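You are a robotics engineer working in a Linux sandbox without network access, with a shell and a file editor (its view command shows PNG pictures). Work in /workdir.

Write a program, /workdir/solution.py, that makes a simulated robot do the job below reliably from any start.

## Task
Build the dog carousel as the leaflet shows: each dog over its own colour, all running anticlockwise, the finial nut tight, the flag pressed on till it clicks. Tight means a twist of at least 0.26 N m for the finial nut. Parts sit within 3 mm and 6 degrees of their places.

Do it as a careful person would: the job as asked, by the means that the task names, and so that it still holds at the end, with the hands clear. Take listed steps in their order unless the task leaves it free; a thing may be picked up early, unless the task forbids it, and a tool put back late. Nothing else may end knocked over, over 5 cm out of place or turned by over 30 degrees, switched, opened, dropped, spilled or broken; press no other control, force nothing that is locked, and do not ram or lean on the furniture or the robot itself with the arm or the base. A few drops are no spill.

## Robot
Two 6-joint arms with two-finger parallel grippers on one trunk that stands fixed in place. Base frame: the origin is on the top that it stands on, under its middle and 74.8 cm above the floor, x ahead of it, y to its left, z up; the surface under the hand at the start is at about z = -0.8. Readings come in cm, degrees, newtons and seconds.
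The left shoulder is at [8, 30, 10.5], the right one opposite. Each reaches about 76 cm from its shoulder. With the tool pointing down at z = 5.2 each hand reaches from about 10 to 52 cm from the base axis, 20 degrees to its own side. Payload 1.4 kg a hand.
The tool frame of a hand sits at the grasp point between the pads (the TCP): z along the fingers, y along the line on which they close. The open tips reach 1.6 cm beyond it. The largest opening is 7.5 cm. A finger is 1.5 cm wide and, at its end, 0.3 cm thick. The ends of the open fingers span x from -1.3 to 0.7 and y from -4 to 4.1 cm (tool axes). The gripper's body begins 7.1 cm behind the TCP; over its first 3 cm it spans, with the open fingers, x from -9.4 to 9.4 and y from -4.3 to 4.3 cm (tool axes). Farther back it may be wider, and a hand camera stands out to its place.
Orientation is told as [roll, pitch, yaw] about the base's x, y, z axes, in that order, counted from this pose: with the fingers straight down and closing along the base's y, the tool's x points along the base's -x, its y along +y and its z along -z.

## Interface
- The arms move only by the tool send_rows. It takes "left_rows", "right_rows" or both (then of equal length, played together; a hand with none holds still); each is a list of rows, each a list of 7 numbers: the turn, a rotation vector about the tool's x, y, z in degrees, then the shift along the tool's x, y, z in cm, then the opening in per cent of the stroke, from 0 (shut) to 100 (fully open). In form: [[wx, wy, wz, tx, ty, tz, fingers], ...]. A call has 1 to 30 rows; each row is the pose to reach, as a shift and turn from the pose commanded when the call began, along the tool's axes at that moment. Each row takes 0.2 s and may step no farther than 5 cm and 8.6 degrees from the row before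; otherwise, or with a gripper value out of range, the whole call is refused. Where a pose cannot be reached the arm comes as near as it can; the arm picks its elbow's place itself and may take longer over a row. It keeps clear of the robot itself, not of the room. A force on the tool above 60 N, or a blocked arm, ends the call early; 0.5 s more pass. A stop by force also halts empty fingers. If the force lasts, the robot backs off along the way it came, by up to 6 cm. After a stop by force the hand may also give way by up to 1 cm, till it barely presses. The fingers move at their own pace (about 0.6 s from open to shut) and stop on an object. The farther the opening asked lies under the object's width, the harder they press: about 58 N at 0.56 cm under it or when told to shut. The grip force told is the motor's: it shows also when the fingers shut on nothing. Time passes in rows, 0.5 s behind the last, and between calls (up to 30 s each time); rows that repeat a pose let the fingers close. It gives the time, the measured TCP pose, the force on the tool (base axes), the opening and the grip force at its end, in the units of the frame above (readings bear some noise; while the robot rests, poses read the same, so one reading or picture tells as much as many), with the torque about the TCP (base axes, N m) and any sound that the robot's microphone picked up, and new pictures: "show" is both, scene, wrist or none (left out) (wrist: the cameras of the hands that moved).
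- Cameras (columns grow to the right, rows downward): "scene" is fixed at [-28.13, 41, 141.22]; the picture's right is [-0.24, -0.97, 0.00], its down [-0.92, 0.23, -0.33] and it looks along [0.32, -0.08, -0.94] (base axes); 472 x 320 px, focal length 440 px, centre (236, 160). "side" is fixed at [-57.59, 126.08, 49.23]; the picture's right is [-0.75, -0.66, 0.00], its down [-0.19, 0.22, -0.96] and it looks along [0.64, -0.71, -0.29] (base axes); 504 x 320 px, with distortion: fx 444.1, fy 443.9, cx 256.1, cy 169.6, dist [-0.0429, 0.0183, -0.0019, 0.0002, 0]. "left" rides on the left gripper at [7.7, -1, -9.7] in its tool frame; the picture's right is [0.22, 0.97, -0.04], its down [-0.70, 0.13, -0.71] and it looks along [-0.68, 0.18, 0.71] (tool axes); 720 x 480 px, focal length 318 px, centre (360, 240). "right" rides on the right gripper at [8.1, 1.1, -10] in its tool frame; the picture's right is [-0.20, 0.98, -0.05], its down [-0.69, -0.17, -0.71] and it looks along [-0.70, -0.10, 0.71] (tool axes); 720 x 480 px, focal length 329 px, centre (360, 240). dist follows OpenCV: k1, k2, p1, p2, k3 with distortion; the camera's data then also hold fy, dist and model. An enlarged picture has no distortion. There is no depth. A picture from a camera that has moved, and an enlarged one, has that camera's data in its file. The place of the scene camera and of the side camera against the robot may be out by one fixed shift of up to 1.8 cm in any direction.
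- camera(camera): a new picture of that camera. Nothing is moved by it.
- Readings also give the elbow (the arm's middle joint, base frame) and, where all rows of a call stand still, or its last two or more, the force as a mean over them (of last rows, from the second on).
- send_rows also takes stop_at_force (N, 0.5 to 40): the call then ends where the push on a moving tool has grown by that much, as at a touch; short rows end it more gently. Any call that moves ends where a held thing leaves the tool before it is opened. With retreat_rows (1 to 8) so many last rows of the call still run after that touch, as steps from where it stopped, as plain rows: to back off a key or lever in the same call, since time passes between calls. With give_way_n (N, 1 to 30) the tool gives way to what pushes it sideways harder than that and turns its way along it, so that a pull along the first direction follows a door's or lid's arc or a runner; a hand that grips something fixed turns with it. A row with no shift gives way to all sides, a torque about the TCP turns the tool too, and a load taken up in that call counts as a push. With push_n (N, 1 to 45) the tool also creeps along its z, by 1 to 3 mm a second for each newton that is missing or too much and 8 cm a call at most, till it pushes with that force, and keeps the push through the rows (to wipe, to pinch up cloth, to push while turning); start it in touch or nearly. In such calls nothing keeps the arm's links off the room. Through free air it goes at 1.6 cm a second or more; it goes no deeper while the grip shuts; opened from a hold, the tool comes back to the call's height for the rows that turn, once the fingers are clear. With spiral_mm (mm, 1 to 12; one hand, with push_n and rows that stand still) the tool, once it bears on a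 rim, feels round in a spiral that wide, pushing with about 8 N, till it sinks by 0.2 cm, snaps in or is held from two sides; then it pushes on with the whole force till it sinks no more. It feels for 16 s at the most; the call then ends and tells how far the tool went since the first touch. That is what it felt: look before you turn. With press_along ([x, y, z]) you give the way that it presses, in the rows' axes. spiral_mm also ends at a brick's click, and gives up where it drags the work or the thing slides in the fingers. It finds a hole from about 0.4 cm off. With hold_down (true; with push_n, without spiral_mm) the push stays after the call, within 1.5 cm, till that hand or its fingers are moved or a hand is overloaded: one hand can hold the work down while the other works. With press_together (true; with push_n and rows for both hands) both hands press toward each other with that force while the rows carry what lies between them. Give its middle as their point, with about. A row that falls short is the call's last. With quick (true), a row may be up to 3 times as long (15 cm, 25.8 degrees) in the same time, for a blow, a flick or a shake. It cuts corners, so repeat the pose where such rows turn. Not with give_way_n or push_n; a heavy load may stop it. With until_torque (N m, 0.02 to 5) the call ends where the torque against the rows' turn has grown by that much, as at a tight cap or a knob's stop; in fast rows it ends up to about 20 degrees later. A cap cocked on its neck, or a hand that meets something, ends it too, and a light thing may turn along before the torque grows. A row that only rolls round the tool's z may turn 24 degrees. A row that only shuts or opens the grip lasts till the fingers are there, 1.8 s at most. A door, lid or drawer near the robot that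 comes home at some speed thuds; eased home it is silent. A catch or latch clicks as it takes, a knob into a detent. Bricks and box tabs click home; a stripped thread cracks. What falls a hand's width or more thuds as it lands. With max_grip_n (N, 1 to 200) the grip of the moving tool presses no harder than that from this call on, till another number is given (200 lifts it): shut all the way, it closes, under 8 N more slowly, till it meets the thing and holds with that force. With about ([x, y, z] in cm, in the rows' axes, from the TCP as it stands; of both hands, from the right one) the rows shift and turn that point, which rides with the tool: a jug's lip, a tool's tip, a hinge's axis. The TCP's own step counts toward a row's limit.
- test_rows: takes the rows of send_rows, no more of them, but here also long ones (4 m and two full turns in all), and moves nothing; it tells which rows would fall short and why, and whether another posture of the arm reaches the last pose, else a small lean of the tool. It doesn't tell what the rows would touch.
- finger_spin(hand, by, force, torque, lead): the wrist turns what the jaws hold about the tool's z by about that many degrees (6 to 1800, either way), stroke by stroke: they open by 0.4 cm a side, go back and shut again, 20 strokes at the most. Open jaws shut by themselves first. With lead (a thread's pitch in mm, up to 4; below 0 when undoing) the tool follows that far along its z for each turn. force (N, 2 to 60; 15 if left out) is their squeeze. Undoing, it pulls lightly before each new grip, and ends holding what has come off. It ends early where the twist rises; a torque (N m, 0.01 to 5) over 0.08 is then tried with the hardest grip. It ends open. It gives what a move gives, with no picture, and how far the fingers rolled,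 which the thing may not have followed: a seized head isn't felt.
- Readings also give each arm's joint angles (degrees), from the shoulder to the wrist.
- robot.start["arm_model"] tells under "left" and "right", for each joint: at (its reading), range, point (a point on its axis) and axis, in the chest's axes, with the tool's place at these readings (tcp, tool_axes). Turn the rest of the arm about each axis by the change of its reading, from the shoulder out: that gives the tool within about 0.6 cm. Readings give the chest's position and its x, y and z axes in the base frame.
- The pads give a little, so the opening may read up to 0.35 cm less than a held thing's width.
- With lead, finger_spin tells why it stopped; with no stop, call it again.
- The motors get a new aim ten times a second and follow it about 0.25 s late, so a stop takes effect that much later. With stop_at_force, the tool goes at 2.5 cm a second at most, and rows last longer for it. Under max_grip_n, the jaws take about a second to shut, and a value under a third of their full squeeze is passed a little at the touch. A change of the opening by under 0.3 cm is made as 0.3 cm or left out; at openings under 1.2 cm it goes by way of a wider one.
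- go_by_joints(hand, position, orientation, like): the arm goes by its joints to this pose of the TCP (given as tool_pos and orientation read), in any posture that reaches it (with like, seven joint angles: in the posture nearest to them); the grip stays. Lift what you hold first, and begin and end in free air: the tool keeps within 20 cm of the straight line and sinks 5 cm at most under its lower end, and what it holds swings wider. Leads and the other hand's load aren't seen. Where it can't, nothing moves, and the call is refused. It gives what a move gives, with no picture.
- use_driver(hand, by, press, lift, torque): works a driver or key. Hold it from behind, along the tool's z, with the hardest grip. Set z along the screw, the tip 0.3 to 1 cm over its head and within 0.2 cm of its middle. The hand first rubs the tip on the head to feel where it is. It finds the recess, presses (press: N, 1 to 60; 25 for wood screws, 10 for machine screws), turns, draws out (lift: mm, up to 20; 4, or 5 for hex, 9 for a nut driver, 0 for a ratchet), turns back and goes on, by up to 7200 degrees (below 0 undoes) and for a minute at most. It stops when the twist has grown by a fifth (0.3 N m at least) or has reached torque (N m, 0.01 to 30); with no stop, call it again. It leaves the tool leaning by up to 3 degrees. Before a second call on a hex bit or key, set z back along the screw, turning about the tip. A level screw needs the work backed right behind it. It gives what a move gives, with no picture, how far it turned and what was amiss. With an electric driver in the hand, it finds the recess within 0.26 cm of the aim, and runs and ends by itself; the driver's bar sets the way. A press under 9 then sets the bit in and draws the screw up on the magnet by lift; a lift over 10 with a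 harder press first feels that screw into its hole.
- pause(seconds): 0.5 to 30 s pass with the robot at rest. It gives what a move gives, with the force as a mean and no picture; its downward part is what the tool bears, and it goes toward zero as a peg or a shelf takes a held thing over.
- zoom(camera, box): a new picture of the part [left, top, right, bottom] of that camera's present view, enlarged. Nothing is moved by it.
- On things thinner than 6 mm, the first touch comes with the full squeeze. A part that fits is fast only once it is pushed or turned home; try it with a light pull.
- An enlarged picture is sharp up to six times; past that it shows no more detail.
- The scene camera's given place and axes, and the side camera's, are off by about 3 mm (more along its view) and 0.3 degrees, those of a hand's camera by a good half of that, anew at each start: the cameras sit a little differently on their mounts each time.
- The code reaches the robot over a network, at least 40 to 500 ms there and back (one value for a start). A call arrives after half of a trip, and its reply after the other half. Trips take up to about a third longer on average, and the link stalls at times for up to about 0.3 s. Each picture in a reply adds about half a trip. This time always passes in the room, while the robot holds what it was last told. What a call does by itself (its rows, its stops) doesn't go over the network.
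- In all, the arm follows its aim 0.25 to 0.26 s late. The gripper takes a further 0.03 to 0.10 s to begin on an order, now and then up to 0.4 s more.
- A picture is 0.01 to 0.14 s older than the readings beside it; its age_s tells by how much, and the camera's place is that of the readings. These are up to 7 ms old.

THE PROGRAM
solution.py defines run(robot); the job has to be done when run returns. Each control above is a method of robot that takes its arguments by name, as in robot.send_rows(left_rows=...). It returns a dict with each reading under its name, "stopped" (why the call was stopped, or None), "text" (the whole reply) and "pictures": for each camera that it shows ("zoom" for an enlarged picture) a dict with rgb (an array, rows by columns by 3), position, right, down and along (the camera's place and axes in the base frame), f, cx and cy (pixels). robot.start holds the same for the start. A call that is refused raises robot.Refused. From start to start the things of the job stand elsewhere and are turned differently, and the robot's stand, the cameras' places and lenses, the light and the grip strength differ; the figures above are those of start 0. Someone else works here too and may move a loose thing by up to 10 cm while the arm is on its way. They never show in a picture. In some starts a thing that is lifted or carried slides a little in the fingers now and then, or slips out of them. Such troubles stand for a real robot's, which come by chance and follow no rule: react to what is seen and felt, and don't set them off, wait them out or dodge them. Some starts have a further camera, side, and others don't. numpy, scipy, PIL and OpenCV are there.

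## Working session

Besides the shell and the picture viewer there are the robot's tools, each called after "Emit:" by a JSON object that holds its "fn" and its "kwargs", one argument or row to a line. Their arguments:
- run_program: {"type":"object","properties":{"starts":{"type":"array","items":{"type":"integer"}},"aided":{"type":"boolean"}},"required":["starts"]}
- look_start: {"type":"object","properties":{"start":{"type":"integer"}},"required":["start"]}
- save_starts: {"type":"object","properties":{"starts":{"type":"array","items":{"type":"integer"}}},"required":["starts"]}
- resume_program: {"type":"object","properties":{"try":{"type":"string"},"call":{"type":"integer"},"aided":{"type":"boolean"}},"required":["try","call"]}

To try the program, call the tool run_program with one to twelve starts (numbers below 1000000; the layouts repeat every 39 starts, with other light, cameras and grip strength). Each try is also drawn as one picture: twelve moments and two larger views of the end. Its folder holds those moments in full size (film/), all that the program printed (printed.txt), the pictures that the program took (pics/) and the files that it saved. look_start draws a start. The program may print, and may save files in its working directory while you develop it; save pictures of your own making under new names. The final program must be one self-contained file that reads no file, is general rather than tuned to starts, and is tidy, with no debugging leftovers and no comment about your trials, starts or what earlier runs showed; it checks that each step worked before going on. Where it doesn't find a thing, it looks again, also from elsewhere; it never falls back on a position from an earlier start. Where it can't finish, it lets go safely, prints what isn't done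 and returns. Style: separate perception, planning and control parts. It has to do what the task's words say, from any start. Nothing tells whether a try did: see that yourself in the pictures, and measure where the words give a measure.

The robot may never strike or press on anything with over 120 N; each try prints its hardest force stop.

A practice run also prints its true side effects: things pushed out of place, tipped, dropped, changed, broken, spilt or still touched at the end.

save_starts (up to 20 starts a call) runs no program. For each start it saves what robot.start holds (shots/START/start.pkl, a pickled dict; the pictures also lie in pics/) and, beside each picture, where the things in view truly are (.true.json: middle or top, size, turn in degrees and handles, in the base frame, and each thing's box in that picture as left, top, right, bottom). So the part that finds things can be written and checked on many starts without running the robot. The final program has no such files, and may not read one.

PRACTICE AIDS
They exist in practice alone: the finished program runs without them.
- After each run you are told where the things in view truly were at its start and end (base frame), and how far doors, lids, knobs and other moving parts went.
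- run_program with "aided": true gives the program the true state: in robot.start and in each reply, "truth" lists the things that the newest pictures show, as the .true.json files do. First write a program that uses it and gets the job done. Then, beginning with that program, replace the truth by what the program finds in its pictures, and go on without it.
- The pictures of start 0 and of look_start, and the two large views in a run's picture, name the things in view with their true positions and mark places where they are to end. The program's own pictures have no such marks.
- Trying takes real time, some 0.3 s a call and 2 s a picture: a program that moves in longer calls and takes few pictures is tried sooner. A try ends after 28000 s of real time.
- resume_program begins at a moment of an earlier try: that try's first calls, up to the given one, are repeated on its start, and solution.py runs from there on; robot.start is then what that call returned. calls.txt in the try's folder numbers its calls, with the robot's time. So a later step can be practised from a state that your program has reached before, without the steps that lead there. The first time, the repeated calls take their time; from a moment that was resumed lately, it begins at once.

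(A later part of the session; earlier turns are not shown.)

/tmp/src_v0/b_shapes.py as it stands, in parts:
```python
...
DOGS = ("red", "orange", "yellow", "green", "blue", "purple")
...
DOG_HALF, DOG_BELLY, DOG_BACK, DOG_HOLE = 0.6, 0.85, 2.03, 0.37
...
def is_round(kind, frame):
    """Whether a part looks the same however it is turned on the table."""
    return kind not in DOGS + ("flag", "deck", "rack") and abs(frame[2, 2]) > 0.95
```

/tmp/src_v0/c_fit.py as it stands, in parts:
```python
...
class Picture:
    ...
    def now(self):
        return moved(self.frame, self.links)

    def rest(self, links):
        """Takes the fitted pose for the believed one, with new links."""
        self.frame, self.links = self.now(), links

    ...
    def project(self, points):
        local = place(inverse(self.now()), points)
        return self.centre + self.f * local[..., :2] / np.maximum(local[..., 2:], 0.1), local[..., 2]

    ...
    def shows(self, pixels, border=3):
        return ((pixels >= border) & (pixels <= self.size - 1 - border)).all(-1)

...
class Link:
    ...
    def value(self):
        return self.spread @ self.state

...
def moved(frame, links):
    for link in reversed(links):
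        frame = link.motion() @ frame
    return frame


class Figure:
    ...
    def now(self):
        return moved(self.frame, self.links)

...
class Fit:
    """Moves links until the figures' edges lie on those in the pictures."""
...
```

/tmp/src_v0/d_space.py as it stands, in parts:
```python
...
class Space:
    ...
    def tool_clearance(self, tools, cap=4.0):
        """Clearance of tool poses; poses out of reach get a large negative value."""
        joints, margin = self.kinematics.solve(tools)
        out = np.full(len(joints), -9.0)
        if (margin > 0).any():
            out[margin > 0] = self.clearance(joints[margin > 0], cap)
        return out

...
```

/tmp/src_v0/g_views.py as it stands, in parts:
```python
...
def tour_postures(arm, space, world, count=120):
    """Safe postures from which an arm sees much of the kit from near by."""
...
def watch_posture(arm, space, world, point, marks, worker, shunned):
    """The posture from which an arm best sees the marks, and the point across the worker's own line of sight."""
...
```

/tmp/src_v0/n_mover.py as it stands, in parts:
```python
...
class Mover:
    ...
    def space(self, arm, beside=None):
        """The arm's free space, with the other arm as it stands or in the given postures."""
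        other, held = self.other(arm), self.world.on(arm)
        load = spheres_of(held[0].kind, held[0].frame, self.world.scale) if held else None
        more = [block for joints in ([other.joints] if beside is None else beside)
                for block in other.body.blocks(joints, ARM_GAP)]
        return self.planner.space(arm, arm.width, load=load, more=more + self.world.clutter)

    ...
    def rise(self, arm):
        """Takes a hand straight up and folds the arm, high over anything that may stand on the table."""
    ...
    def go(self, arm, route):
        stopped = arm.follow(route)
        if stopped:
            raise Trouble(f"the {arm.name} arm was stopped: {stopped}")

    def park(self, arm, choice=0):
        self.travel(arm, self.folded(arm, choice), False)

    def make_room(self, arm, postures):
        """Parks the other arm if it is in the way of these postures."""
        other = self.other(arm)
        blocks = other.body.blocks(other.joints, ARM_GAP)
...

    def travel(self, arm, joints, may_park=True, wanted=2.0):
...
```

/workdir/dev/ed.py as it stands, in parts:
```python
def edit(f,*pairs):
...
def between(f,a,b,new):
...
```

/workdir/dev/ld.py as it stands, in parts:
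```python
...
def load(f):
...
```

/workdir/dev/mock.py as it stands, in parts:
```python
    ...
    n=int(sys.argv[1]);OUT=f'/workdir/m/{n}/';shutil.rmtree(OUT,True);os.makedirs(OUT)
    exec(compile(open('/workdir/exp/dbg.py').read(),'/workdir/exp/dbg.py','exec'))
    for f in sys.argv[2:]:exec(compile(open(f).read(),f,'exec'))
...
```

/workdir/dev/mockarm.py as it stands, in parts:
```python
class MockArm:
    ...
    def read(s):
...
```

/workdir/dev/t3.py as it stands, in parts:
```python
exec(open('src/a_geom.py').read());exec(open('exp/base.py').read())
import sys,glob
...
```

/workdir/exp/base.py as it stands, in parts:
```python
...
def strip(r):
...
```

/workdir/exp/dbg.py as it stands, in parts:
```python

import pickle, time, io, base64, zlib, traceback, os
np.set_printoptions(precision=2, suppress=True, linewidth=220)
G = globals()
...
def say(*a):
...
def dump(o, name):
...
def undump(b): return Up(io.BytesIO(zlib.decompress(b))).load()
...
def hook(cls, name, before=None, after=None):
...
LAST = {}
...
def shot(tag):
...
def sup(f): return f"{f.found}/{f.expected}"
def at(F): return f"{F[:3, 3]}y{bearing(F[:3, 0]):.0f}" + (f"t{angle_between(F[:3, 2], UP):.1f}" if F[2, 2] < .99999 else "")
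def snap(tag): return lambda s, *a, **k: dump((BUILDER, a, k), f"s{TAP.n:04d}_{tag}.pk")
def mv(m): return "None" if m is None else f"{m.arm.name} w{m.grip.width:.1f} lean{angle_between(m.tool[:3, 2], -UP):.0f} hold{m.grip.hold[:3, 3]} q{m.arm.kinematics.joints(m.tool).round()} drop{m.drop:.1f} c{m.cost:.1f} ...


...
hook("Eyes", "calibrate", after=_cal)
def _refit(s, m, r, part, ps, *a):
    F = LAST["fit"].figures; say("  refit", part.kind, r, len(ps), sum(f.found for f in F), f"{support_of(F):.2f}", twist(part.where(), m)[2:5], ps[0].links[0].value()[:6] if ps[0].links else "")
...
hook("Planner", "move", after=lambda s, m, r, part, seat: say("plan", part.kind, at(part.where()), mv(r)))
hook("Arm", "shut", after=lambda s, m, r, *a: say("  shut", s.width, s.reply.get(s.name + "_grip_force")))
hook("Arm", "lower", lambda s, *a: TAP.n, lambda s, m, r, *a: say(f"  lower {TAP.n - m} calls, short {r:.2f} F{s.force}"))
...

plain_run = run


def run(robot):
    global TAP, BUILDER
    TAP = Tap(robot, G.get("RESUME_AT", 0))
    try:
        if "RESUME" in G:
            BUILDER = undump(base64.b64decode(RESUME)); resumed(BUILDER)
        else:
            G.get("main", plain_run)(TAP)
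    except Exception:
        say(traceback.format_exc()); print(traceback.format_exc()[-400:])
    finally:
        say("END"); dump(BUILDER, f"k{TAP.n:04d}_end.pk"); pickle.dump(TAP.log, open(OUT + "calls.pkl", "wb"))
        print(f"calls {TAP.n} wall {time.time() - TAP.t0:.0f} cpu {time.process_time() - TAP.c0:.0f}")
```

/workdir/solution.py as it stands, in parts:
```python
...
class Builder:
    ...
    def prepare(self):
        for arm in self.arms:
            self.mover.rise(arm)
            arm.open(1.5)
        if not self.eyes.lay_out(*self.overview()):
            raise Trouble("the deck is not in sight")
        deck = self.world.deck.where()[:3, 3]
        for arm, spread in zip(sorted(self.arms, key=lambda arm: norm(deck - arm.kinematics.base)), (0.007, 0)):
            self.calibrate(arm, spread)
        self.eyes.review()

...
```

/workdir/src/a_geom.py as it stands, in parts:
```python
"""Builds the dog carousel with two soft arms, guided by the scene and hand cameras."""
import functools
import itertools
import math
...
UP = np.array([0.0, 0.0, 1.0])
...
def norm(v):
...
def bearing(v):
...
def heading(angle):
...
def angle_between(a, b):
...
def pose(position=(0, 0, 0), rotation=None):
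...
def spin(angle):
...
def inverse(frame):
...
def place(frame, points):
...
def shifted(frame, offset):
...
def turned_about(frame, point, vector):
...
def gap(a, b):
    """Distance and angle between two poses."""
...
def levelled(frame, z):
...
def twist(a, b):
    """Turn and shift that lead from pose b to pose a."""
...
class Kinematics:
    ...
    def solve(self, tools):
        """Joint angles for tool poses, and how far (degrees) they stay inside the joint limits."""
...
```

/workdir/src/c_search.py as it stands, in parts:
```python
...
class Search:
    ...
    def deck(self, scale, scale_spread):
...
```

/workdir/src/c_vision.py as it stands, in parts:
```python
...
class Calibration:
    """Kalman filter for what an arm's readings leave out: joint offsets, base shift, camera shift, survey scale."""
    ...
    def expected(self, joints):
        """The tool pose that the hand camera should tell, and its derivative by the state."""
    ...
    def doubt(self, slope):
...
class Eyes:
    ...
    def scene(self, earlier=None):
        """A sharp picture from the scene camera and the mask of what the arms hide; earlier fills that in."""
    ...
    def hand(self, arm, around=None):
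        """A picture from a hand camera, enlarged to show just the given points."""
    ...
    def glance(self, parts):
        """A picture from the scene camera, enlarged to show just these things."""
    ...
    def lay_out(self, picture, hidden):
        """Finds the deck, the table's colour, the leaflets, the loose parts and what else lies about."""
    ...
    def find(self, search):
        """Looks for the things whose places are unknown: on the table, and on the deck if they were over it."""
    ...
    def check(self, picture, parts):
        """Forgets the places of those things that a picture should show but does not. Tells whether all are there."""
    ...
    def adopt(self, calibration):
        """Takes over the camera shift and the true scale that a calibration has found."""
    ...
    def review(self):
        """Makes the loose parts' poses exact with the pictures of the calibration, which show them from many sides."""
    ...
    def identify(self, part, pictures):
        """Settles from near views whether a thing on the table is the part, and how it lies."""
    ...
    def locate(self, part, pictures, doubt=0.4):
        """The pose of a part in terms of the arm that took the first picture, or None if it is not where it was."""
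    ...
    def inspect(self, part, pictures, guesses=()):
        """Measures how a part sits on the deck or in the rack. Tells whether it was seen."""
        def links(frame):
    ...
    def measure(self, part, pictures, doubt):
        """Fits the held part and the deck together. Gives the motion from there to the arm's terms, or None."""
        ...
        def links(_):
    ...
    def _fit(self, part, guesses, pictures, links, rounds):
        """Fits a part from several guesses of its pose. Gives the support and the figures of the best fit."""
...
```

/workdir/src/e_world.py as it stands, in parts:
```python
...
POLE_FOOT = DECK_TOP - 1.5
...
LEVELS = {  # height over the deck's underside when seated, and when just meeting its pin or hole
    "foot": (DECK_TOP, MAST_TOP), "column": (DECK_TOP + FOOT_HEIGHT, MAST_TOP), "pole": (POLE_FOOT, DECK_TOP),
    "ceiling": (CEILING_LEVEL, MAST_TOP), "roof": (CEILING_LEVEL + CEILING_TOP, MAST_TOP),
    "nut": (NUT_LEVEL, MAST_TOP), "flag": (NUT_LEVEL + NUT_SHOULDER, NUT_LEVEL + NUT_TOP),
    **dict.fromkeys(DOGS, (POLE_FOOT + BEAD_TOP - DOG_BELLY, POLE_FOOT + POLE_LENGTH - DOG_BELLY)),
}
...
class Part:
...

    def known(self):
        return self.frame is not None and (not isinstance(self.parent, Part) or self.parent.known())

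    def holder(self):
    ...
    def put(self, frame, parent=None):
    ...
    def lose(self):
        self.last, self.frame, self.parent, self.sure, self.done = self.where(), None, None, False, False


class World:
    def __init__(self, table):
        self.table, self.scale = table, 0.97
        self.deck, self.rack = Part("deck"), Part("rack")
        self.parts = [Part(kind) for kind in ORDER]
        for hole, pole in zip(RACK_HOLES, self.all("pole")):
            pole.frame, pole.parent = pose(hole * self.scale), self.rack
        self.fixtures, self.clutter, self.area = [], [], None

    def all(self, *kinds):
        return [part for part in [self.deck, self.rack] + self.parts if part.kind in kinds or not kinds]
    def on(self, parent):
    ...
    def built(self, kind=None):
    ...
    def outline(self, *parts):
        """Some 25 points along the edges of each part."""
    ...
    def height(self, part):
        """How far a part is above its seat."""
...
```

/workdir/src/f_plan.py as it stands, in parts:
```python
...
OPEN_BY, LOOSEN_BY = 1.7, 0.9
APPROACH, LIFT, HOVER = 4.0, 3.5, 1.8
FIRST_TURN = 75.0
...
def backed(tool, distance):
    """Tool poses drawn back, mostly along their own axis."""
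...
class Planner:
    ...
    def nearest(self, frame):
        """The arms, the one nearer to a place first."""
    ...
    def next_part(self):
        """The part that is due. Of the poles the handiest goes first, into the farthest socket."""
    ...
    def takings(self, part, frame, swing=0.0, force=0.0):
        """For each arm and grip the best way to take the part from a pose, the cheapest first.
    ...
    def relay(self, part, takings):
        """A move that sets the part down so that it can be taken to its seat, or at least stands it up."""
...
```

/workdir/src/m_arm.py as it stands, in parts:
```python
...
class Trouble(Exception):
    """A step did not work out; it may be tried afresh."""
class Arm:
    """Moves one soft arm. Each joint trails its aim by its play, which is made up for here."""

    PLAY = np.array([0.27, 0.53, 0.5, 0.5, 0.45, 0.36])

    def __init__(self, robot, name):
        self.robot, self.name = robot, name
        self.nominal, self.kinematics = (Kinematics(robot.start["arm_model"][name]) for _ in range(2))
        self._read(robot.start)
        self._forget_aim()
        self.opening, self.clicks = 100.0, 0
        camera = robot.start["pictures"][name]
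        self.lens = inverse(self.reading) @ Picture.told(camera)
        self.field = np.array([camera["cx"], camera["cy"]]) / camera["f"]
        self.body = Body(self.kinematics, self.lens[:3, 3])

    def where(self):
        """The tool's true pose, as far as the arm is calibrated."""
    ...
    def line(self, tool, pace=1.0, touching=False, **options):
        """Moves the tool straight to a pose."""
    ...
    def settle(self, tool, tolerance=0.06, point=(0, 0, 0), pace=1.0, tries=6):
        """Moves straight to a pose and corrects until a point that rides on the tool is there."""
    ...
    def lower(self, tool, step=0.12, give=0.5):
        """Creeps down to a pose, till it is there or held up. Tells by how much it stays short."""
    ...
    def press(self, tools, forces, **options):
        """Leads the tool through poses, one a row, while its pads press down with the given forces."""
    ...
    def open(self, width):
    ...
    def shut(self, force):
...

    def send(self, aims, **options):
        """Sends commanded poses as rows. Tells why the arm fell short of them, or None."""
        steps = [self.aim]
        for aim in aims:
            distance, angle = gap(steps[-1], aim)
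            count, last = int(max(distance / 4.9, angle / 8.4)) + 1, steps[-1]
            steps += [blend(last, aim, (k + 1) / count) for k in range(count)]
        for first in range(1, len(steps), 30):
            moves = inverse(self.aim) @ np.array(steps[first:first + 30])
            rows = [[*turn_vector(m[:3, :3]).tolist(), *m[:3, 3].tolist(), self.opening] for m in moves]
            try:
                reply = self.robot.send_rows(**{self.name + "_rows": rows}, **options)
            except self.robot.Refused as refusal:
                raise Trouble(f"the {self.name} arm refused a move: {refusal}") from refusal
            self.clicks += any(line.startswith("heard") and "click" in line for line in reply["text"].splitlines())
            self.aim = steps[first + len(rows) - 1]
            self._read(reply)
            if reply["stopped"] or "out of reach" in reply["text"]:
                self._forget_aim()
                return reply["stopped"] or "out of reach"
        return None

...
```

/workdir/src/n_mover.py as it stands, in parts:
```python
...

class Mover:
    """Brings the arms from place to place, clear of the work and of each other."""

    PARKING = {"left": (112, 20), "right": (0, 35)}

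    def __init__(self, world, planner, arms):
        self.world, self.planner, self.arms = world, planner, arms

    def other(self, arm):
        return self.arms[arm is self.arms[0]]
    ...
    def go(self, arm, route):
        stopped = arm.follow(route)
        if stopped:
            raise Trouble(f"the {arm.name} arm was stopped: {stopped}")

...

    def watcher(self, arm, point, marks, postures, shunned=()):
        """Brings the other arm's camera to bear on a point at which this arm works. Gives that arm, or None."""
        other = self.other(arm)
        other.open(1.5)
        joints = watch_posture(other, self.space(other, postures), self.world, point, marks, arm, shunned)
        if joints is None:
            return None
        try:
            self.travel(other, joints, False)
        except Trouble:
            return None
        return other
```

```bash
cd /workdir && export OMP_NUM_THREADS=1 && python3 - <<'E'
exec(open('/workdir/dev/ed.py').read())
between('src/n_mover.py','    def watcher(self',None,'''    def withdraw(self, arm):
        """Lifts a hand straight up until it and its load are clear of the work."""
        tools = [shifted(arm.where(), height * UP) for height in np.arange(0, 22, 0.5)]
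        arm.line(tools[self.space(arm, []).tool_clearance(tools, 1.5).argmax()])

    def watcher(self, arm, point, marks, postures=None, shunned=()):
        """Brings the other arm's camera to bear on a point at which this arm works. Gives that arm, or None."""
        other = self.other(arm)
        if not self.world.on(other):
            other.open(SLIM)
        joints = watch_posture(other, self.space(other, postures), self.world, point, marks, arm, shunned)
        if joints is None:
            return None
        try:
            self.travel(other, joints, False)
        except Trouble:
            return None
        return other

    def look(self, marks, shunned=()):
        """Brings the nearer arm's camera to bear on some points, not from where it has been. Gives that arm, or None."""
        point = np.append(marks[:, :2].mean(0), marks[:, 2].max())
        idle = self.planner.nearest(pose(point))[1]
        self.park(idle)
        return self.watcher(idle, point, marks, shunned=shunned)
''')
edit('src/n_mover.py','''class Mover:
''','''SLIM = 1.5  # opening of an idle hand


class Mover:
''')
E
cat > src/o_scout.py <<'E'


# ======================================================================================
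# Control: looking round
# ======================================================================================

class Scout:
    """Moves the cameras so as to learn, and to keep track of, where everything is."""

    def __init__(self, world, eyes, mover):
        self.world, self.eyes, self.mover, self.arms = world, eyes, mover, mover.arms

    def survey(self):
        """Finds the kit, and calibrates both arms against it."""
        for arm in self.arms:
            self.mover.rise(arm)
            arm.open(SLIM)
        if not any(self.eyes.lay_out(*self.overview(choice, self.overview(1 - choice))) for choice in (0, 1)):
            raise Trouble("the deck is not in sight")
        for arm, scale_spread in zip(self.mover.planner.nearest(self.world.deck.where()), (0.007, 0)):
            self.calibrate(arm, scale_spread)
        self.eyes.review()

    def overview(self, parking, earlier=None):
        for arm in self.arms:
            self.mover.park(arm, parking)
        return self.eyes.scene(earlier)

    def calibrate(self, arm, scale_spread):
        """Looks at the kit from those postures that tell the most about the arm."""
        calibration = Calibration(arm, self.world.deck.where()[:3, 3], scale_spread)
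        options = list(tour_postures(arm, self.mover.space(arm), self.world))
        slopes, looks = [calibration.expected(joints)[1] for joints in options], 0
        for _ in range(min(20, len(options))):
            gains = [np.linalg.slogdet(calibration.doubt(slope))[1] - np.abs(joints - arm.joints).max() / 400
                     for joints, slope in zip(options, slopes)]
            best = int(np.argmax(gains)) if looks else 0
            del slopes[best]
            with contextlib.suppress(Trouble):
                self.mover.travel(arm, options.pop(best), wanted=5.0)
                looks += self.eyes.calibrate(calibration)
            if looks >= 11:
                break
        if looks < 3:
            raise Trouble(f"the {arm.name} hand's camera does not make out the kit")
        self.eyes.adopt(calibration)
        self.mover.park(arm)

    def views(self, part, count):
        """Near pictures of a part from several sides."""
        eyes, marks = [], self.world.outline(part)
        for _ in range(count):
            arm = self.mover.look(marks, eyes)
            if arm:
                around = self.world.outline(part, part.parent or part)
                picture = self.eyes.hand(arm, np.vstack([around + 2 * heading(a) for a in range(0, 360, 90)]))
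                eyes.append(picture.frame[:3, 3])
                yield picture

    def undisturbed(self):
        """Whether the big things on the table still stand where they stood."""
        big = [part for part in self.world.all("deck", "rack", "column", "ceiling", "roof")
               if part.parent is None and part.known()]
        return self.eyes.check(self.eyes.glance(big), big)

    def confirm(self):
        """Looks closely at what has been seen only from afar. Tells whether all of it was what it seemed."""
        doubtful = [part for part in self.world.on(None) if part.known() and not part.sure]
        for part in doubtful:
            pictures = list(self.views(part, 2))
            if pictures:
                self.eyes.identify(part, pictures)
            if not part.sure:
                part.lose()
        return all(part.sure for part in doubtful)

    def seated(self, part, pictures=()):
        """Whether a part is seen on its pin or in its hole, in these pictures or from elsewhere."""
        seat, stroke = part.where(), self.world.stroke(part.kind)
        if pictures and self.eyes.locate(part, pictures, 0.2) is not None:
            return True
        others = [shifted(seat, height * UP) for height in np.arange(0.8, stroke + 0.4, 0.8)]
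        others += [seat @ spin(angle) for angle in range(20, 360, 20) if part.kind in DOGS + ("flag",)]
        return part.known() and any(self.eyes.inspect(part, [picture]) or self.eyes.inspect(part, [picture], others)
                                    for picture in self.views(part, 3))

    def seek(self, part):
        """Looks for whatever is missing, in ever new pictures until this part and the deck are found."""
        world = self.world
        for search in self._searches(part):
            for _ in range(3):
                self.eyes.find(search)
                if self.confirm():
                    break
            if part.known() and world.deck.known():
                return
        missing = world.deck if not world.deck.known() else part.parent or part
        missing.mistaken = []
        raise Trouble(f"the {missing.name} is not to be found")

    def _searches(self, part):
        world, eyes = self.world, self.eyes
        for parking in (0, 1):
            picture, hidden = self.overview(parking)
            things = [(thing, picture.project(thing.where()[:3, 3])[0]) for thing in world.on(None) if thing.known()]
            eyes.check(picture, [thing for thing, (x, y) in things
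                                 if picture.shows(np.array([x, y])) and not hidden[int(y), int(x)]])
            yield eyes.search(picture, hidden)
        low, high = world.area.min(0) - 5, world.area.max(0) + 15
        spots = list(np.mgrid[low[0]:high[0]:20, low[1]:high[1]:20].reshape(2, -1).T)
        first = world.area.mean(0) if part.last is None else part.last[:2, 3]
        for spot in sorted([first] + spots, key=lambda spot: norm(spot - first)):
            marks = np.append(spot, world.table + 1) + [12 * heading(a) for a in range(0, 360, 30)]
            arm = self.mover.look(marks)
            if arm:
                picture = eyes.hand(arm, marks)
                picture.rest([])
                yield eyes.search(picture)
E
cat > src/p_build.py <<'E'


# ======================================================================================
# Control: the job
# ======================================================================================

NOMINAL_TABLE = 0.4
PATIENCE = 12  # attempts for one part
GRIP_FORCE = {"ceiling": 40, "roof": 40, "nut": 50, "flag": 40, "column": 30}
ENTRY = {  # how deep a part creeps at first, and from what depth on its pin or hole holds it
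    "foot": (1.8, 1.3), "column": (1.8, 1.3), "pole": (1.4, 0.9), "ceiling": (2.8, 2.3), "roof": (2.8, 2.3),
    "nut": (1.1, 0.35), "flag": (0.9, 0.25), **dict.fromkeys(DOGS, (1.2, 0.8)),
}
RUN_DOWN, TIGHTEN, CLICK = (110.0, 9.0), (40.0, 22.0), (0.0, 40.0)  # swing of a stroke, and force down the mast (N)
SNUG_TORQUE, TIGHT_TORQUE = 0.14, 0.38  # N m on top of the wrist's friction
NUT_STROKES = 40


class Builder:
    def __init__(self, robot):
        self.arms = [Arm(robot, name) for name in ("left", "right")]
        self.world = World(NOMINAL_TABLE)
        self.eyes = Eyes(robot, self.world, self.arms)
        self.planner = Planner(self.world, self.arms)
        self.mover = Mover(self.world, self.planner, self.arms)
        self.scout = Scout(self.world, self.eyes, self.mover)
        self.move = None

    def build(self):
        """Mounts part after part. A step that does not work out is planned afresh from what is seen then."""
        attempts = collections.Counter()
        while part := self.planner.next_part():
            attempts[part] += 1
            if attempts[part] > PATIENCE:
                raise Trouble(f"the {part.name} could not be mounted")
            try:
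                self.advance(part)
            except Trouble as trouble:
                print(f"Trying again: {trouble}")
                self.recover(part)

    def advance(self, part):
        """Takes the next step with a part."""
        world = self.world
        if not self.scout.confirm() or world.unsettled or not (part.known() and world.deck.known()):
            world.unsettled = False
            self.scout.seek(part)
        elif part.parent is world.deck:
            {"nut": self.tighten, "flag": self.click}[part.kind](part)
            part.done = True
        else:
            held = [replace(self.move, hold=part.frame, cost=0.0)] if part.holder() else None
            move = self.choose(part, self.planner.move(part, held))
            if not held:
                self.take(part, move)
            (self.seat if move.final else self.lay)(part, move)

    def choose(self, part, move):
        if move is None:
            raise Trouble(f"the hands have no way to handle the {part.name}")
        self.move = move
        return move

    def recover(self, part):
        """Frees the hands after a step has failed, and takes note of what has slipped out of them."""
        for arm in self.arms:
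            with contextlib.suppress(Trouble):
                if part.parent is arm and not arm.holds(self.move.width):
                    part.lose()
                if arm.opening == 0 and not self.world.on(arm):
                    arm.open(self.move.width + LOOSEN_BY)
                self.mover.withdraw(arm)

    def retire(self):
        """Sets down what is still in a hand, and takes both hands away."""
        for arm in self.arms:
            with contextlib.suppress(Trouble):
                for part in self.world.on(arm):
                    self.lay(part, self.choose(part, self.planner.relay(part, [replace(self.move, hold=part.frame)])))
        for arm in 2 * self.arms:
            with contextlib.suppress(Trouble):
                self.mover.park(arm)

    def pictures(self, arm, watcher, *parts):
        return [self.eyes.hand(arm)] + ([self.eyes.hand(watcher, self.world.outline(*parts))] if watcher else [])

    def fail(self, part, move, reason):
        """The trouble of a move that had better not be chosen again."""
        part.failures.append(move)
        return Trouble(reason)

    def approach(self, part, move):
        """Brings the open hand high over a part."""
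        arm = move.arm
        tools = [shifted(backed(move.tool, APPROACH), height * UP) for height in (4, 2, 0)]
        try:
            self.mover.make_room(arm, arm.kinematics.joints(move.tool))
            arm.open(move.width + OPEN_BY)
            self.mover.travel(arm, arm.kinematics.joints(tools[self.mover.space(arm).tool_clearance(tools, 1.0).argmax()]))
        except Trouble as trouble:
            raise self.fail(part, move, trouble) from trouble

    def aim(self, part, move, watcher=None):
        """Corrects the move's tool pose by a look at the part."""
        seen = self.eyes.locate(part, self.pictures(move.arm, watcher, part.parent or part, part))
        if seen is None:
            if part.known():
                part.lose()
            raise self.fail(part, move, f"the {part.name} is not where it was")
        if is_round(part.kind, seen):
            seen = seen @ spin(bearing((move.tool @ move.hold)[:3, 0]) - bearing(seen[:3, 0]))
        distance, angle = gap(seen, move.tool @ move.hold)
        if distance > 1.5 or angle > 15:
            raise Trouble(f"the {part.name} has moved")
        move.tool = seen @ inverse(move.hold)

    def descend(self, part, move, watcher=None):
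        self.aim(part, move, watcher)
        move.arm.settle(backed(move.tool, APPROACH), 0.5, pace=1.5, tries=2)
        move.arm.settle(backed(move.tool, 1.6), 0.15, tries=3)
        self.aim(part, move, watcher)
        move.arm.settle(backed(move.tool, 0.35), 0.1, tries=2)

    def grasp(self, part, move):
        move.arm.settle(move.tool, 0.07, tries=4)
        move.arm.shut(GRIP_FORCE.get(part.kind, 22))
        if not move.arm.holds(move.width):
            part.sure = False
            raise self.fail(part, move, f"the fingers missed the {part.name}")

    def take(self, part, move):
        arm = move.arm
        self.approach(part, move)
        if not self.scout.undisturbed():
            self.world.unsettled = True
            raise Trouble("something has been moved")
        self.descend(part, move)
        self.grasp(part, move)
        part.frame, part.parent, part.sure = move.hold, arm, True
        arm.settle(shifted(arm.where(), LIFT * UP), tries=1)
        self.mover.withdraw(arm)

    def lay(self, part, move):
        """Sets a part down on the table, to be taken anew."""
        arm, tool = move.arm, move.target @ inverse(part.frame)
        self.mover.travel(arm, arm.kinematics.joints(shifted(tool, LIFT * UP)))
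        arm.settle(shifted(tool, 0.8 * UP), 0.15)
        arm.lower(tool, 0.2)
        arm.open(move.width + LOOSEN_BY)
        frame = part.where()
        part.sure = frame[2, 2] > 0.9
        part.put(levelled(frame, self.world.table) if part.sure else move.target)
        arm.line(shifted(arm.where(), (LIFT + 1) * UP))

    def sight(self, part, move, watcher, doubt):
        """The tool pose with which the held part just meets its pin or hole, and the way up from there."""
        world, carrier = self.world, self.world.carrier(part.kind)
        pictures = self.pictures(move.arm, watcher, part, carrier)
        to_arm = self.eyes.measure(part, pictures, doubt)
        if to_arm is None:
            to_arm = self.eyes.measure(part, pictures, 6.0)
        if to_arm is None:
            world.unsettled = not self.scout.undisturbed()
            raise Trouble(f"the {part.name} is not seen over its place")
        distance, angle = gap(part.frame, move.hold)
        if distance > 1.0 or angle > 7:
            raise Trouble(f"the {part.name} has shifted in the fingers")
        seat = world.seat(part)
        if part.kind in DOGS:
            seat = carrier.where() @ spin(bearing(seat[:3, 0]) - bearing(carrier.where()[:3, 0]))
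            seat = seat @ pose((LEVELS[part.kind][0] - POLE_FOOT) * world.scale * UP)
        else:
            seat = pose(seat[:3, 3], levelled(inverse(to_arm) @ part.where(), 0)[:3, :3])
        entry = to_arm @ seat @ pose(world.stroke(part.kind) * UP)
        return entry @ inverse(part.frame), entry[:3, 2]

    def seat(self, part, move):
        """Threads the held part onto its pin or into its hole, watched by both hand cameras."""
        world, arm, stroke = self.world, move.arm, self.world.stroke(part.kind)
        tool, (creep, held_from) = move.target @ inverse(part.frame), ENTRY[part.kind]
        tools = [shifted(tool, height * UP) for height in (stroke + HOVER, move.drop)]
        tools += [turned_about(tool, move.target[:3, 3], -FIRST_TURN * UP)] * (part.kind == "nut")
        postures, mouth, eyes = arm.kinematics.solve(tools)[0], UP * DOG_BELLY * (part.kind in DOGS), []
        self.mover.travel(arm, postures[0])
        for attempt in range(6):
            if attempt % 3 == 0:
                marks = world.outline(part, world.carrier(part.kind))
                watcher = self.mover.watcher(arm, place(move.target, mouth + (stroke + 0.3) * UP), marks, postures, eyes)
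                eyes += [(watcher.where() @ watcher.lens)[:3, 3]] if watcher else []
                entry, up = self.sight(part, move, watcher, 1.5)
                arm.settle(shifted(entry, 0.6 * up), 0.1, place(part.frame, mouth))
            entry, up = self.sight(part, move, watcher, 1.0)
            entry = shifted(entry, 0.1 * (attempt % 3 > 0) * heading(135 * attempt))
            arm.settle(shifted(entry, 0.35 * up), 0.08, place(part.frame, mouth))
            depth = creep - arm.lower(shifted(entry, -creep * up))
            if 0.45 < depth < held_from:
                depth = creep - arm.lower(shifted(entry, -creep * up), give=0.8)
            if depth > held_from:
                break
            arm.settle(shifted(entry, 0.6 * up), tries=1)
        else:
            raise Trouble(f"the {part.name} does not go into its place")
        if part.kind == "nut":
            self.screw(part, arm, FIRST_TURN, RUN_DOWN[1])
        elif part.kind != "flag":
            arm.lower(shifted(entry, (move.drop - stroke - 0.3 * (move.drop == 0)) * up), 0.5)
        arm.open(move.width + LOOSEN_BY)
        seat = shifted(world.seat(part), max(stroke - depth, 0) * (part.kind in ("nut", "flag")) * UP)
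        part.put(seat @ spin(bearing(part.where()[:3, 0]) - bearing(seat[:3, 0])), world.deck)
        arm.line(shifted(entry, max(HOVER, 4.5 - stroke) * up), 1.5)
        self.verify(part, self.pictures(arm, watcher, part, world.deck))

    def verify(self, part, pictures):
        """Makes sure that a part has come to sit in its place."""
        if not self.scout.seated(part, pictures):
            if part.known():
                part.lose()
            raise Trouble(f"the {part.name} is not in its place")
        if part.kind not in ("nut", "flag"):
            if self.world.height(part) > 0.5:
                part.put(part.where())
                raise Trouble(f"the {part.name} has not slid home")
            part.done = True

    def engage(self, part, swing, force):
        """Puts the open fingers round a part on top of the mast. Gives the move and the arm that watches."""
        move = self.choose(part, next(iter(self.planner.takings(part, part.where(), swing, force)), None))
        top = part.where()[:3, 3]
        postures = move.arm.kinematics.solve([turned_about(move.tool, top, -share * swing * UP) for share in (0, 0.5, 1)])[0]
        self.approach(part, move)
        watcher = self.mover.watcher(move.arm, top, self.world.outline(part, *self.world.built("roof")), postures)
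        if watcher is None:
            self.mover.make_room(move.arm, postures)
        self.descend(part, move, watcher)
        return move, watcher

    def screw(self, nut, arm, swing, force):
        """Turns the held nut clockwise, pressing down so that the deck stays put. Tells whether it has come to bear."""
        start, axis = arm.where(), nut.where()[:3, 3]
        angles = swing * (1 - np.cos(np.linspace(0, math.pi, int(swing / 4.5)))[1:]) / 2
        arm.press([start] * 2, [force / 2, force])
        stopped = arm.press([turned_about(start, axis, -angle * UP) for angle in angles], force, until_torque=SNUG_TORQUE)
        if not stopped:
            arm.press([arm.where()] * 2, [force / 2, 0])
        return bool(stopped)

    def wrench(self, nut, arm, swing, force):
        """Turns the held nut on by small steps, pressing down hard. Tells whether the twist has become tight."""
        start, axis, twists = arm.where(), nut.where()[:3, 3], [0.0]
        arm.press([start] * 6, np.linspace(0, force, 7)[1:])
        for angle in np.arange(1.0, swing, 1.0):
            if arm.press([turned_about(start, axis, -angle * UP)], force):
                raise Trouble(f"the {arm.name} arm was stopped")
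            twists.append(arm.torque[2] - arm.WRIST_FRICTION)
            if min(twists[-2:]) > TIGHT_TORQUE:
                break
        arm.press([arm.where()] * 7, np.linspace(force, 0, 7))
        return min(twists[-2:]) > TIGHT_TORQUE

    def tighten(self, nut):
        """Runs the nut down stroke by stroke, then tightens it."""
        for (swing, force), stroke, count in ((RUN_DOWN, self.screw, NUT_STROKES), (TIGHTEN, self.wrench, 4)):
            move, watcher = self.engage(nut, swing, force)
            arm = move.arm
            for _ in range(count):
                self.grasp(nut, move)
                home = stroke(nut, arm, swing, force)
                arm.open(move.width + OPEN_BY)
                if home:
                    break
                turned = twist(arm.where(), move.tool)[2]
                back = [turned_about(move.tool, nut.where()[:3, 3], angle * UP) for angle in np.linspace(turned, 0, 15)]
                self.mover.go(arm, arm.kinematics.solve(back)[0])
                self.aim(nut, move, watcher)
            else:
                raise Trouble("the finial nut does not get tight")
            arm.line(backed(arm.where(), 3.0))

    def click(self, flag):
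        """Presses the flag down its peg, harder and harder, until it clicks."""
        move, _ = self.engage(flag, *CLICK)
        arm = move.arm
        self.grasp(flag, move)
        start, clicks, force = arm.where(), arm.clicks, 0.0
        while arm.clicks == clicks and force < CLICK[1]:
            force += 3.0
            if arm.press([start] * 2, [force - 1.5, force]):
                raise Trouble(f"the {arm.name} arm was stopped")
        arm.press([arm.where()] * 7, np.linspace(force, 0, 7))
        arm.open(move.width + OPEN_BY)
        arm.line(backed(arm.where(), APPROACH))
        if arm.clicks == clicks:
            raise self.fail(flag, move, "the flag has not clicked")


def run(robot):
    builder = Builder(robot)
    try:
        builder.scout.survey()
        builder.build()
    except (Trouble, robot.Refused) as trouble:
        print(f"Giving up: {trouble}")
    builder.retire()
    undone = [part.name for part in builder.world.parts if not part.done]
    print("Not done: " + ", ".join(undone) if undone else "The carousel is built.")
E
python3 - <<'E'
exec(open('/workdir/dev/ed.py').read())
edit('src/a_geom.py','import functools\n','import collections\nimport contextlib\nimport functools\n')
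edit('src/e_world.py','''        self.last, self.frame, self.parent, self.sure, self.done = self.where(), None, None, False, False
''','''        if self.sure:
            self.last = self.where()
        else:
            self.mistaken.append(self.where())
        self.frame, self.parent, self.sure = None, None, False
''','''    def known(self):
''','''    @property
    def name(self):
        return self.kind + " dog" * (self.kind in DOGS)

    def known(self):
''','''        self.fixtures, self.clutter, self.area = [], [], None
''','''        self.fixtures, self.clutter, self.area = [], [], None
        self.unsettled = False  # something has been moved since the last survey
''')
edit('src/m_arm.py','''    def send(self, aims''','''    def holds(self, width):
        return -0.5 < self.width - width < 0.3

    def send(self, aims''','''0.45, 0.36])
''','''0.45, 0.36])
    WRIST_FRICTION = 0.08  # N m in the reading of a twist about the vertical
''')
edit('exp/dbg.py','''f"{m.arm.name} w{m.grip.width:.1f} lean{angle_between(m.tool[:3, 2], -UP):.0f} hold{m.grip.hold[:3, 3]} q''','''f"{m.arm.name} w{m.width:.1f} lean{angle_between(m.tool[:3, 2], -UP):.0f} q''')
between('exp/dbg.py','def _refit(s','hook("Arm", "shut"','''def _fit(s, m, r, part, guesses, ps, *a):
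    F = r[1]; who = sys._getframe(2).f_code.co_name; own = [F[p] for p in [part] + s.world.on(part)]
    msg = f"  {who} {part.kind} {r[0]:.2f} n{sum(f.expected for f in own)} g{len(guesses)} p{len(ps)} d{twist(F[part].now(), moved(part.where(), ps[0].links if who == 'measure' else []))}"
    if who == "measure": msg += f" deck {sup(F[s.world.deck])}{twist(F[s.world.deck].now(), s.world.deck.frame)[2:5]}" + (f" pole {sup(F[s.world.carrier(part.kind)])}" if part.kind in DOGS else "")
    if who == "inspect" and part.parent is s.world.deck: msg += f" seat{twist(F[part].now(), s.world.seat(part))[[2, 5]]}"
    elif ps[0].links: msg += f" hand{ps[0].links[0].value()[3:6]}"
    say(msg); LAST["fit"] = Fit(ps, list(F.values())); shot(who.strip("_")[:3] + "_" + part.kind)
hook("Eyes", "_fit", after=_fit)
hook("Builder", "aim", snap("aim"))
hook("Builder", "sight", snap("sight"))
def _adv(s, part):
    say("== ADVANCE", part.kind, "held" if part.holder() else part.parent.kind if part.parent else ""); dump(s, f"k{TAP.n:04d}_{part.kind}.pk")
    if G.get("STOP") and STOP(s, part): raise KeyboardInterrupt
hook("Builder", "advance", _adv)
hook("Builder", "choose", lambda s, part, move: say("plan", part.kind, at(part.where()), mv(move)))
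hook("Part", "lose", lambda s: say("!! LOSE", s.kind, sys._getframe(2).f_code.co_name, "sure" if s.sure else ""))
hook("Eyes", "find", lambda s, search: [p for p in s.world.all() if p.frame is None], lambda s, m, r, search: say("  find", *[f"{p.kind} {at(p.where()) if p.known() else None}" for p in m]))
hook("Arm", "press", after=lambda s, m, r, tools, forces, **k: say(f"  press {np.ravel(forces)[-1]:.0f} F{s.force} T{s.torque} err{twist(s.where(), tools[-1])[2:]}", r or ""))
''')
edit('exp/dbg.py','import pickle, time, io,','import sys, pickle, time, io,','''    except Exception:''','''    except KeyboardInterrupt: pass
    except Exception:''','BUILDER = undump(base64.b64decode(RESUME)); resumed(BUILDER)','BUILDER = undump(base64.b64decode(RESUME)); G.get("resumed", go_on)(BUILDER)','''plain_run = run
''','''plain_run = run


def go_on(B):
    try: B.build()
    except Trouble as t: print("Giving up", t)
    B.retire(); print([p.name for p in B.world.parts if not p.done])
''')
E
cat > exp/r4.py <<'E'
def resumed(B):
    W = B.world; W.unsettled = False; B.scout = Scout(W, B.eyes, B.mover); B.move = None
    B.eyes.cameras = CAMS
    for a in B.arms: a.clicks = 0
    for p in W.all():
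        p.socket, p.sure, p.done, p.mistaken, p.failures = p.slot, True, p.parent is W.deck, [], []
    W.all("nut")[0].sure = False
    go_on(B)
E
python3 - <<'E'
import pickle
s=pickle.load(open('/workdir/shots/9/start.pkl','rb'))
open('/workdir/exp/r4.py','a').write('CAMS = '+repr({c:{k:float(d[k]) for k in('f','cx','cy')} for c,d in s['pictures'].items()})+'\n')
E
(time python3 dev/mock.py 9) 2>&1 | tail; dev/lg m/9 'ADVANCE|!!|##|Error|plan' 120 | tail -50
```

```text
Trying again: the hands have no way to handle the nut
Trying again: the hands have no way to handle the nut
Trying again: the hands have no way to handle the nut
Giving up: the nut could not be mounted
Not done: nut, flag
calls 1009 wall 214 cpu 209

real	3m35.829s
user	3m25.514s
sys	0m5.105s
790 ## release red off .03 high 1.82 tilt .0 yaw .0
794 == ADVANCE purple 
794 plan purple [28.44 14.5 .4]y-9 left w1.1 lean16 q[37. 2. 128. 38. 98. 27.] drop2.0 c2.4 
808 ## grasp purple [-.01 .02 .04]
847 ## release purple off .08 high 2.03 tilt .1 yaw -.0
851 == ADVANCE ceiling 
851 plan ceiling [43.96 48.57 .4]y0 left w2.8 lean22 q[-23. 25. 98. 38. 93. 6.] drop0.7 c0.2 
864 ## grasp ceiling [-.05 -.03 .04]
911 ## release ceiling off .02 high .73 tilt .1 yaw -15.1
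915 == ADVANCE roof 
915 plan roof [43.44 6.09 .4]y0 left w2.4 lean28 q[35. 25. 96. 34. 93. 4.] drop0.0 c0.2 
925 ## grasp roof [.03 .01 .18]
972 ## release roof off .04 high -.33 tilt .1 yaw 45.3
976 == ADVANCE nut 
976 plan nut [17.79 29.52 1.68]y69t90.0 left w2.6 lean32 q[-32. 8. 139. 64. 73. 32.] drop0.0 c3.5 
981 !! TROUBLE the nut has moved
983 == ADVANCE nut 
983 plan nut [17.25 29.46 1.68]y46t90.0 None
983 !! TROUBLE the hands have no way to handle the nut
985 == ADVANCE nut 
985 plan nut [17.25 29.46 1.68]y46t90.0 None
985 !! TROUBLE the hands have no way to handle the nut
987 == ADVANCE nut 
987 plan nut [17.25 29.46 1.68]y46t90.0 None
987 !! TROUBLE the hands have no way to handle the nut
989 == ADVANCE nut 
989 plan nut [17.25 29.46 1.68]y46t90.0 None
989 !! TROUBLE the hands have no way to handle the nut
991 == ADVANCE nut 
991 plan nut [17.25 29.46 1.68]y46t90.0 None
991 !! TROUBLE the hands have no way to handle the nut
993 == ADVANCE nut 
993 plan nut [17.25 29.46 1.68]y46t90.0 None
993 !! TROUBLE the hands have no way to handle the nut
995 == ADVANCE nut 
995 plan nut [17.25 29.46 1.68]y46t90.0 None
995 !! TROUBLE the hands have no way to handle the nut
997 == ADVANCE nut 
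997 plan nut [17.25 29.46 1.68]y46t90.0 None
997 !! TROUBLE the hands have no way to handle the nut
999 == ADVANCE nut 
999 plan nut [17.25 29.46 1.68]y46t90.0 None
999 !! TROUBLE the hands have no way to handle the nut
1001 == ADVANCE nut 
1001 plan nut [17.25 29.46 1.68]y46t90.0 None
1001 !! TROUBLE the hands have no way to handle the nut
1003 == ADVANCE nut 
1003 plan nut [17.25 29.46 1.68]y46t90.0 None
1003 !! TROUBLE the hands have no way to handle the nut
1005 !! TROUBLE the nut could not be mounted
```

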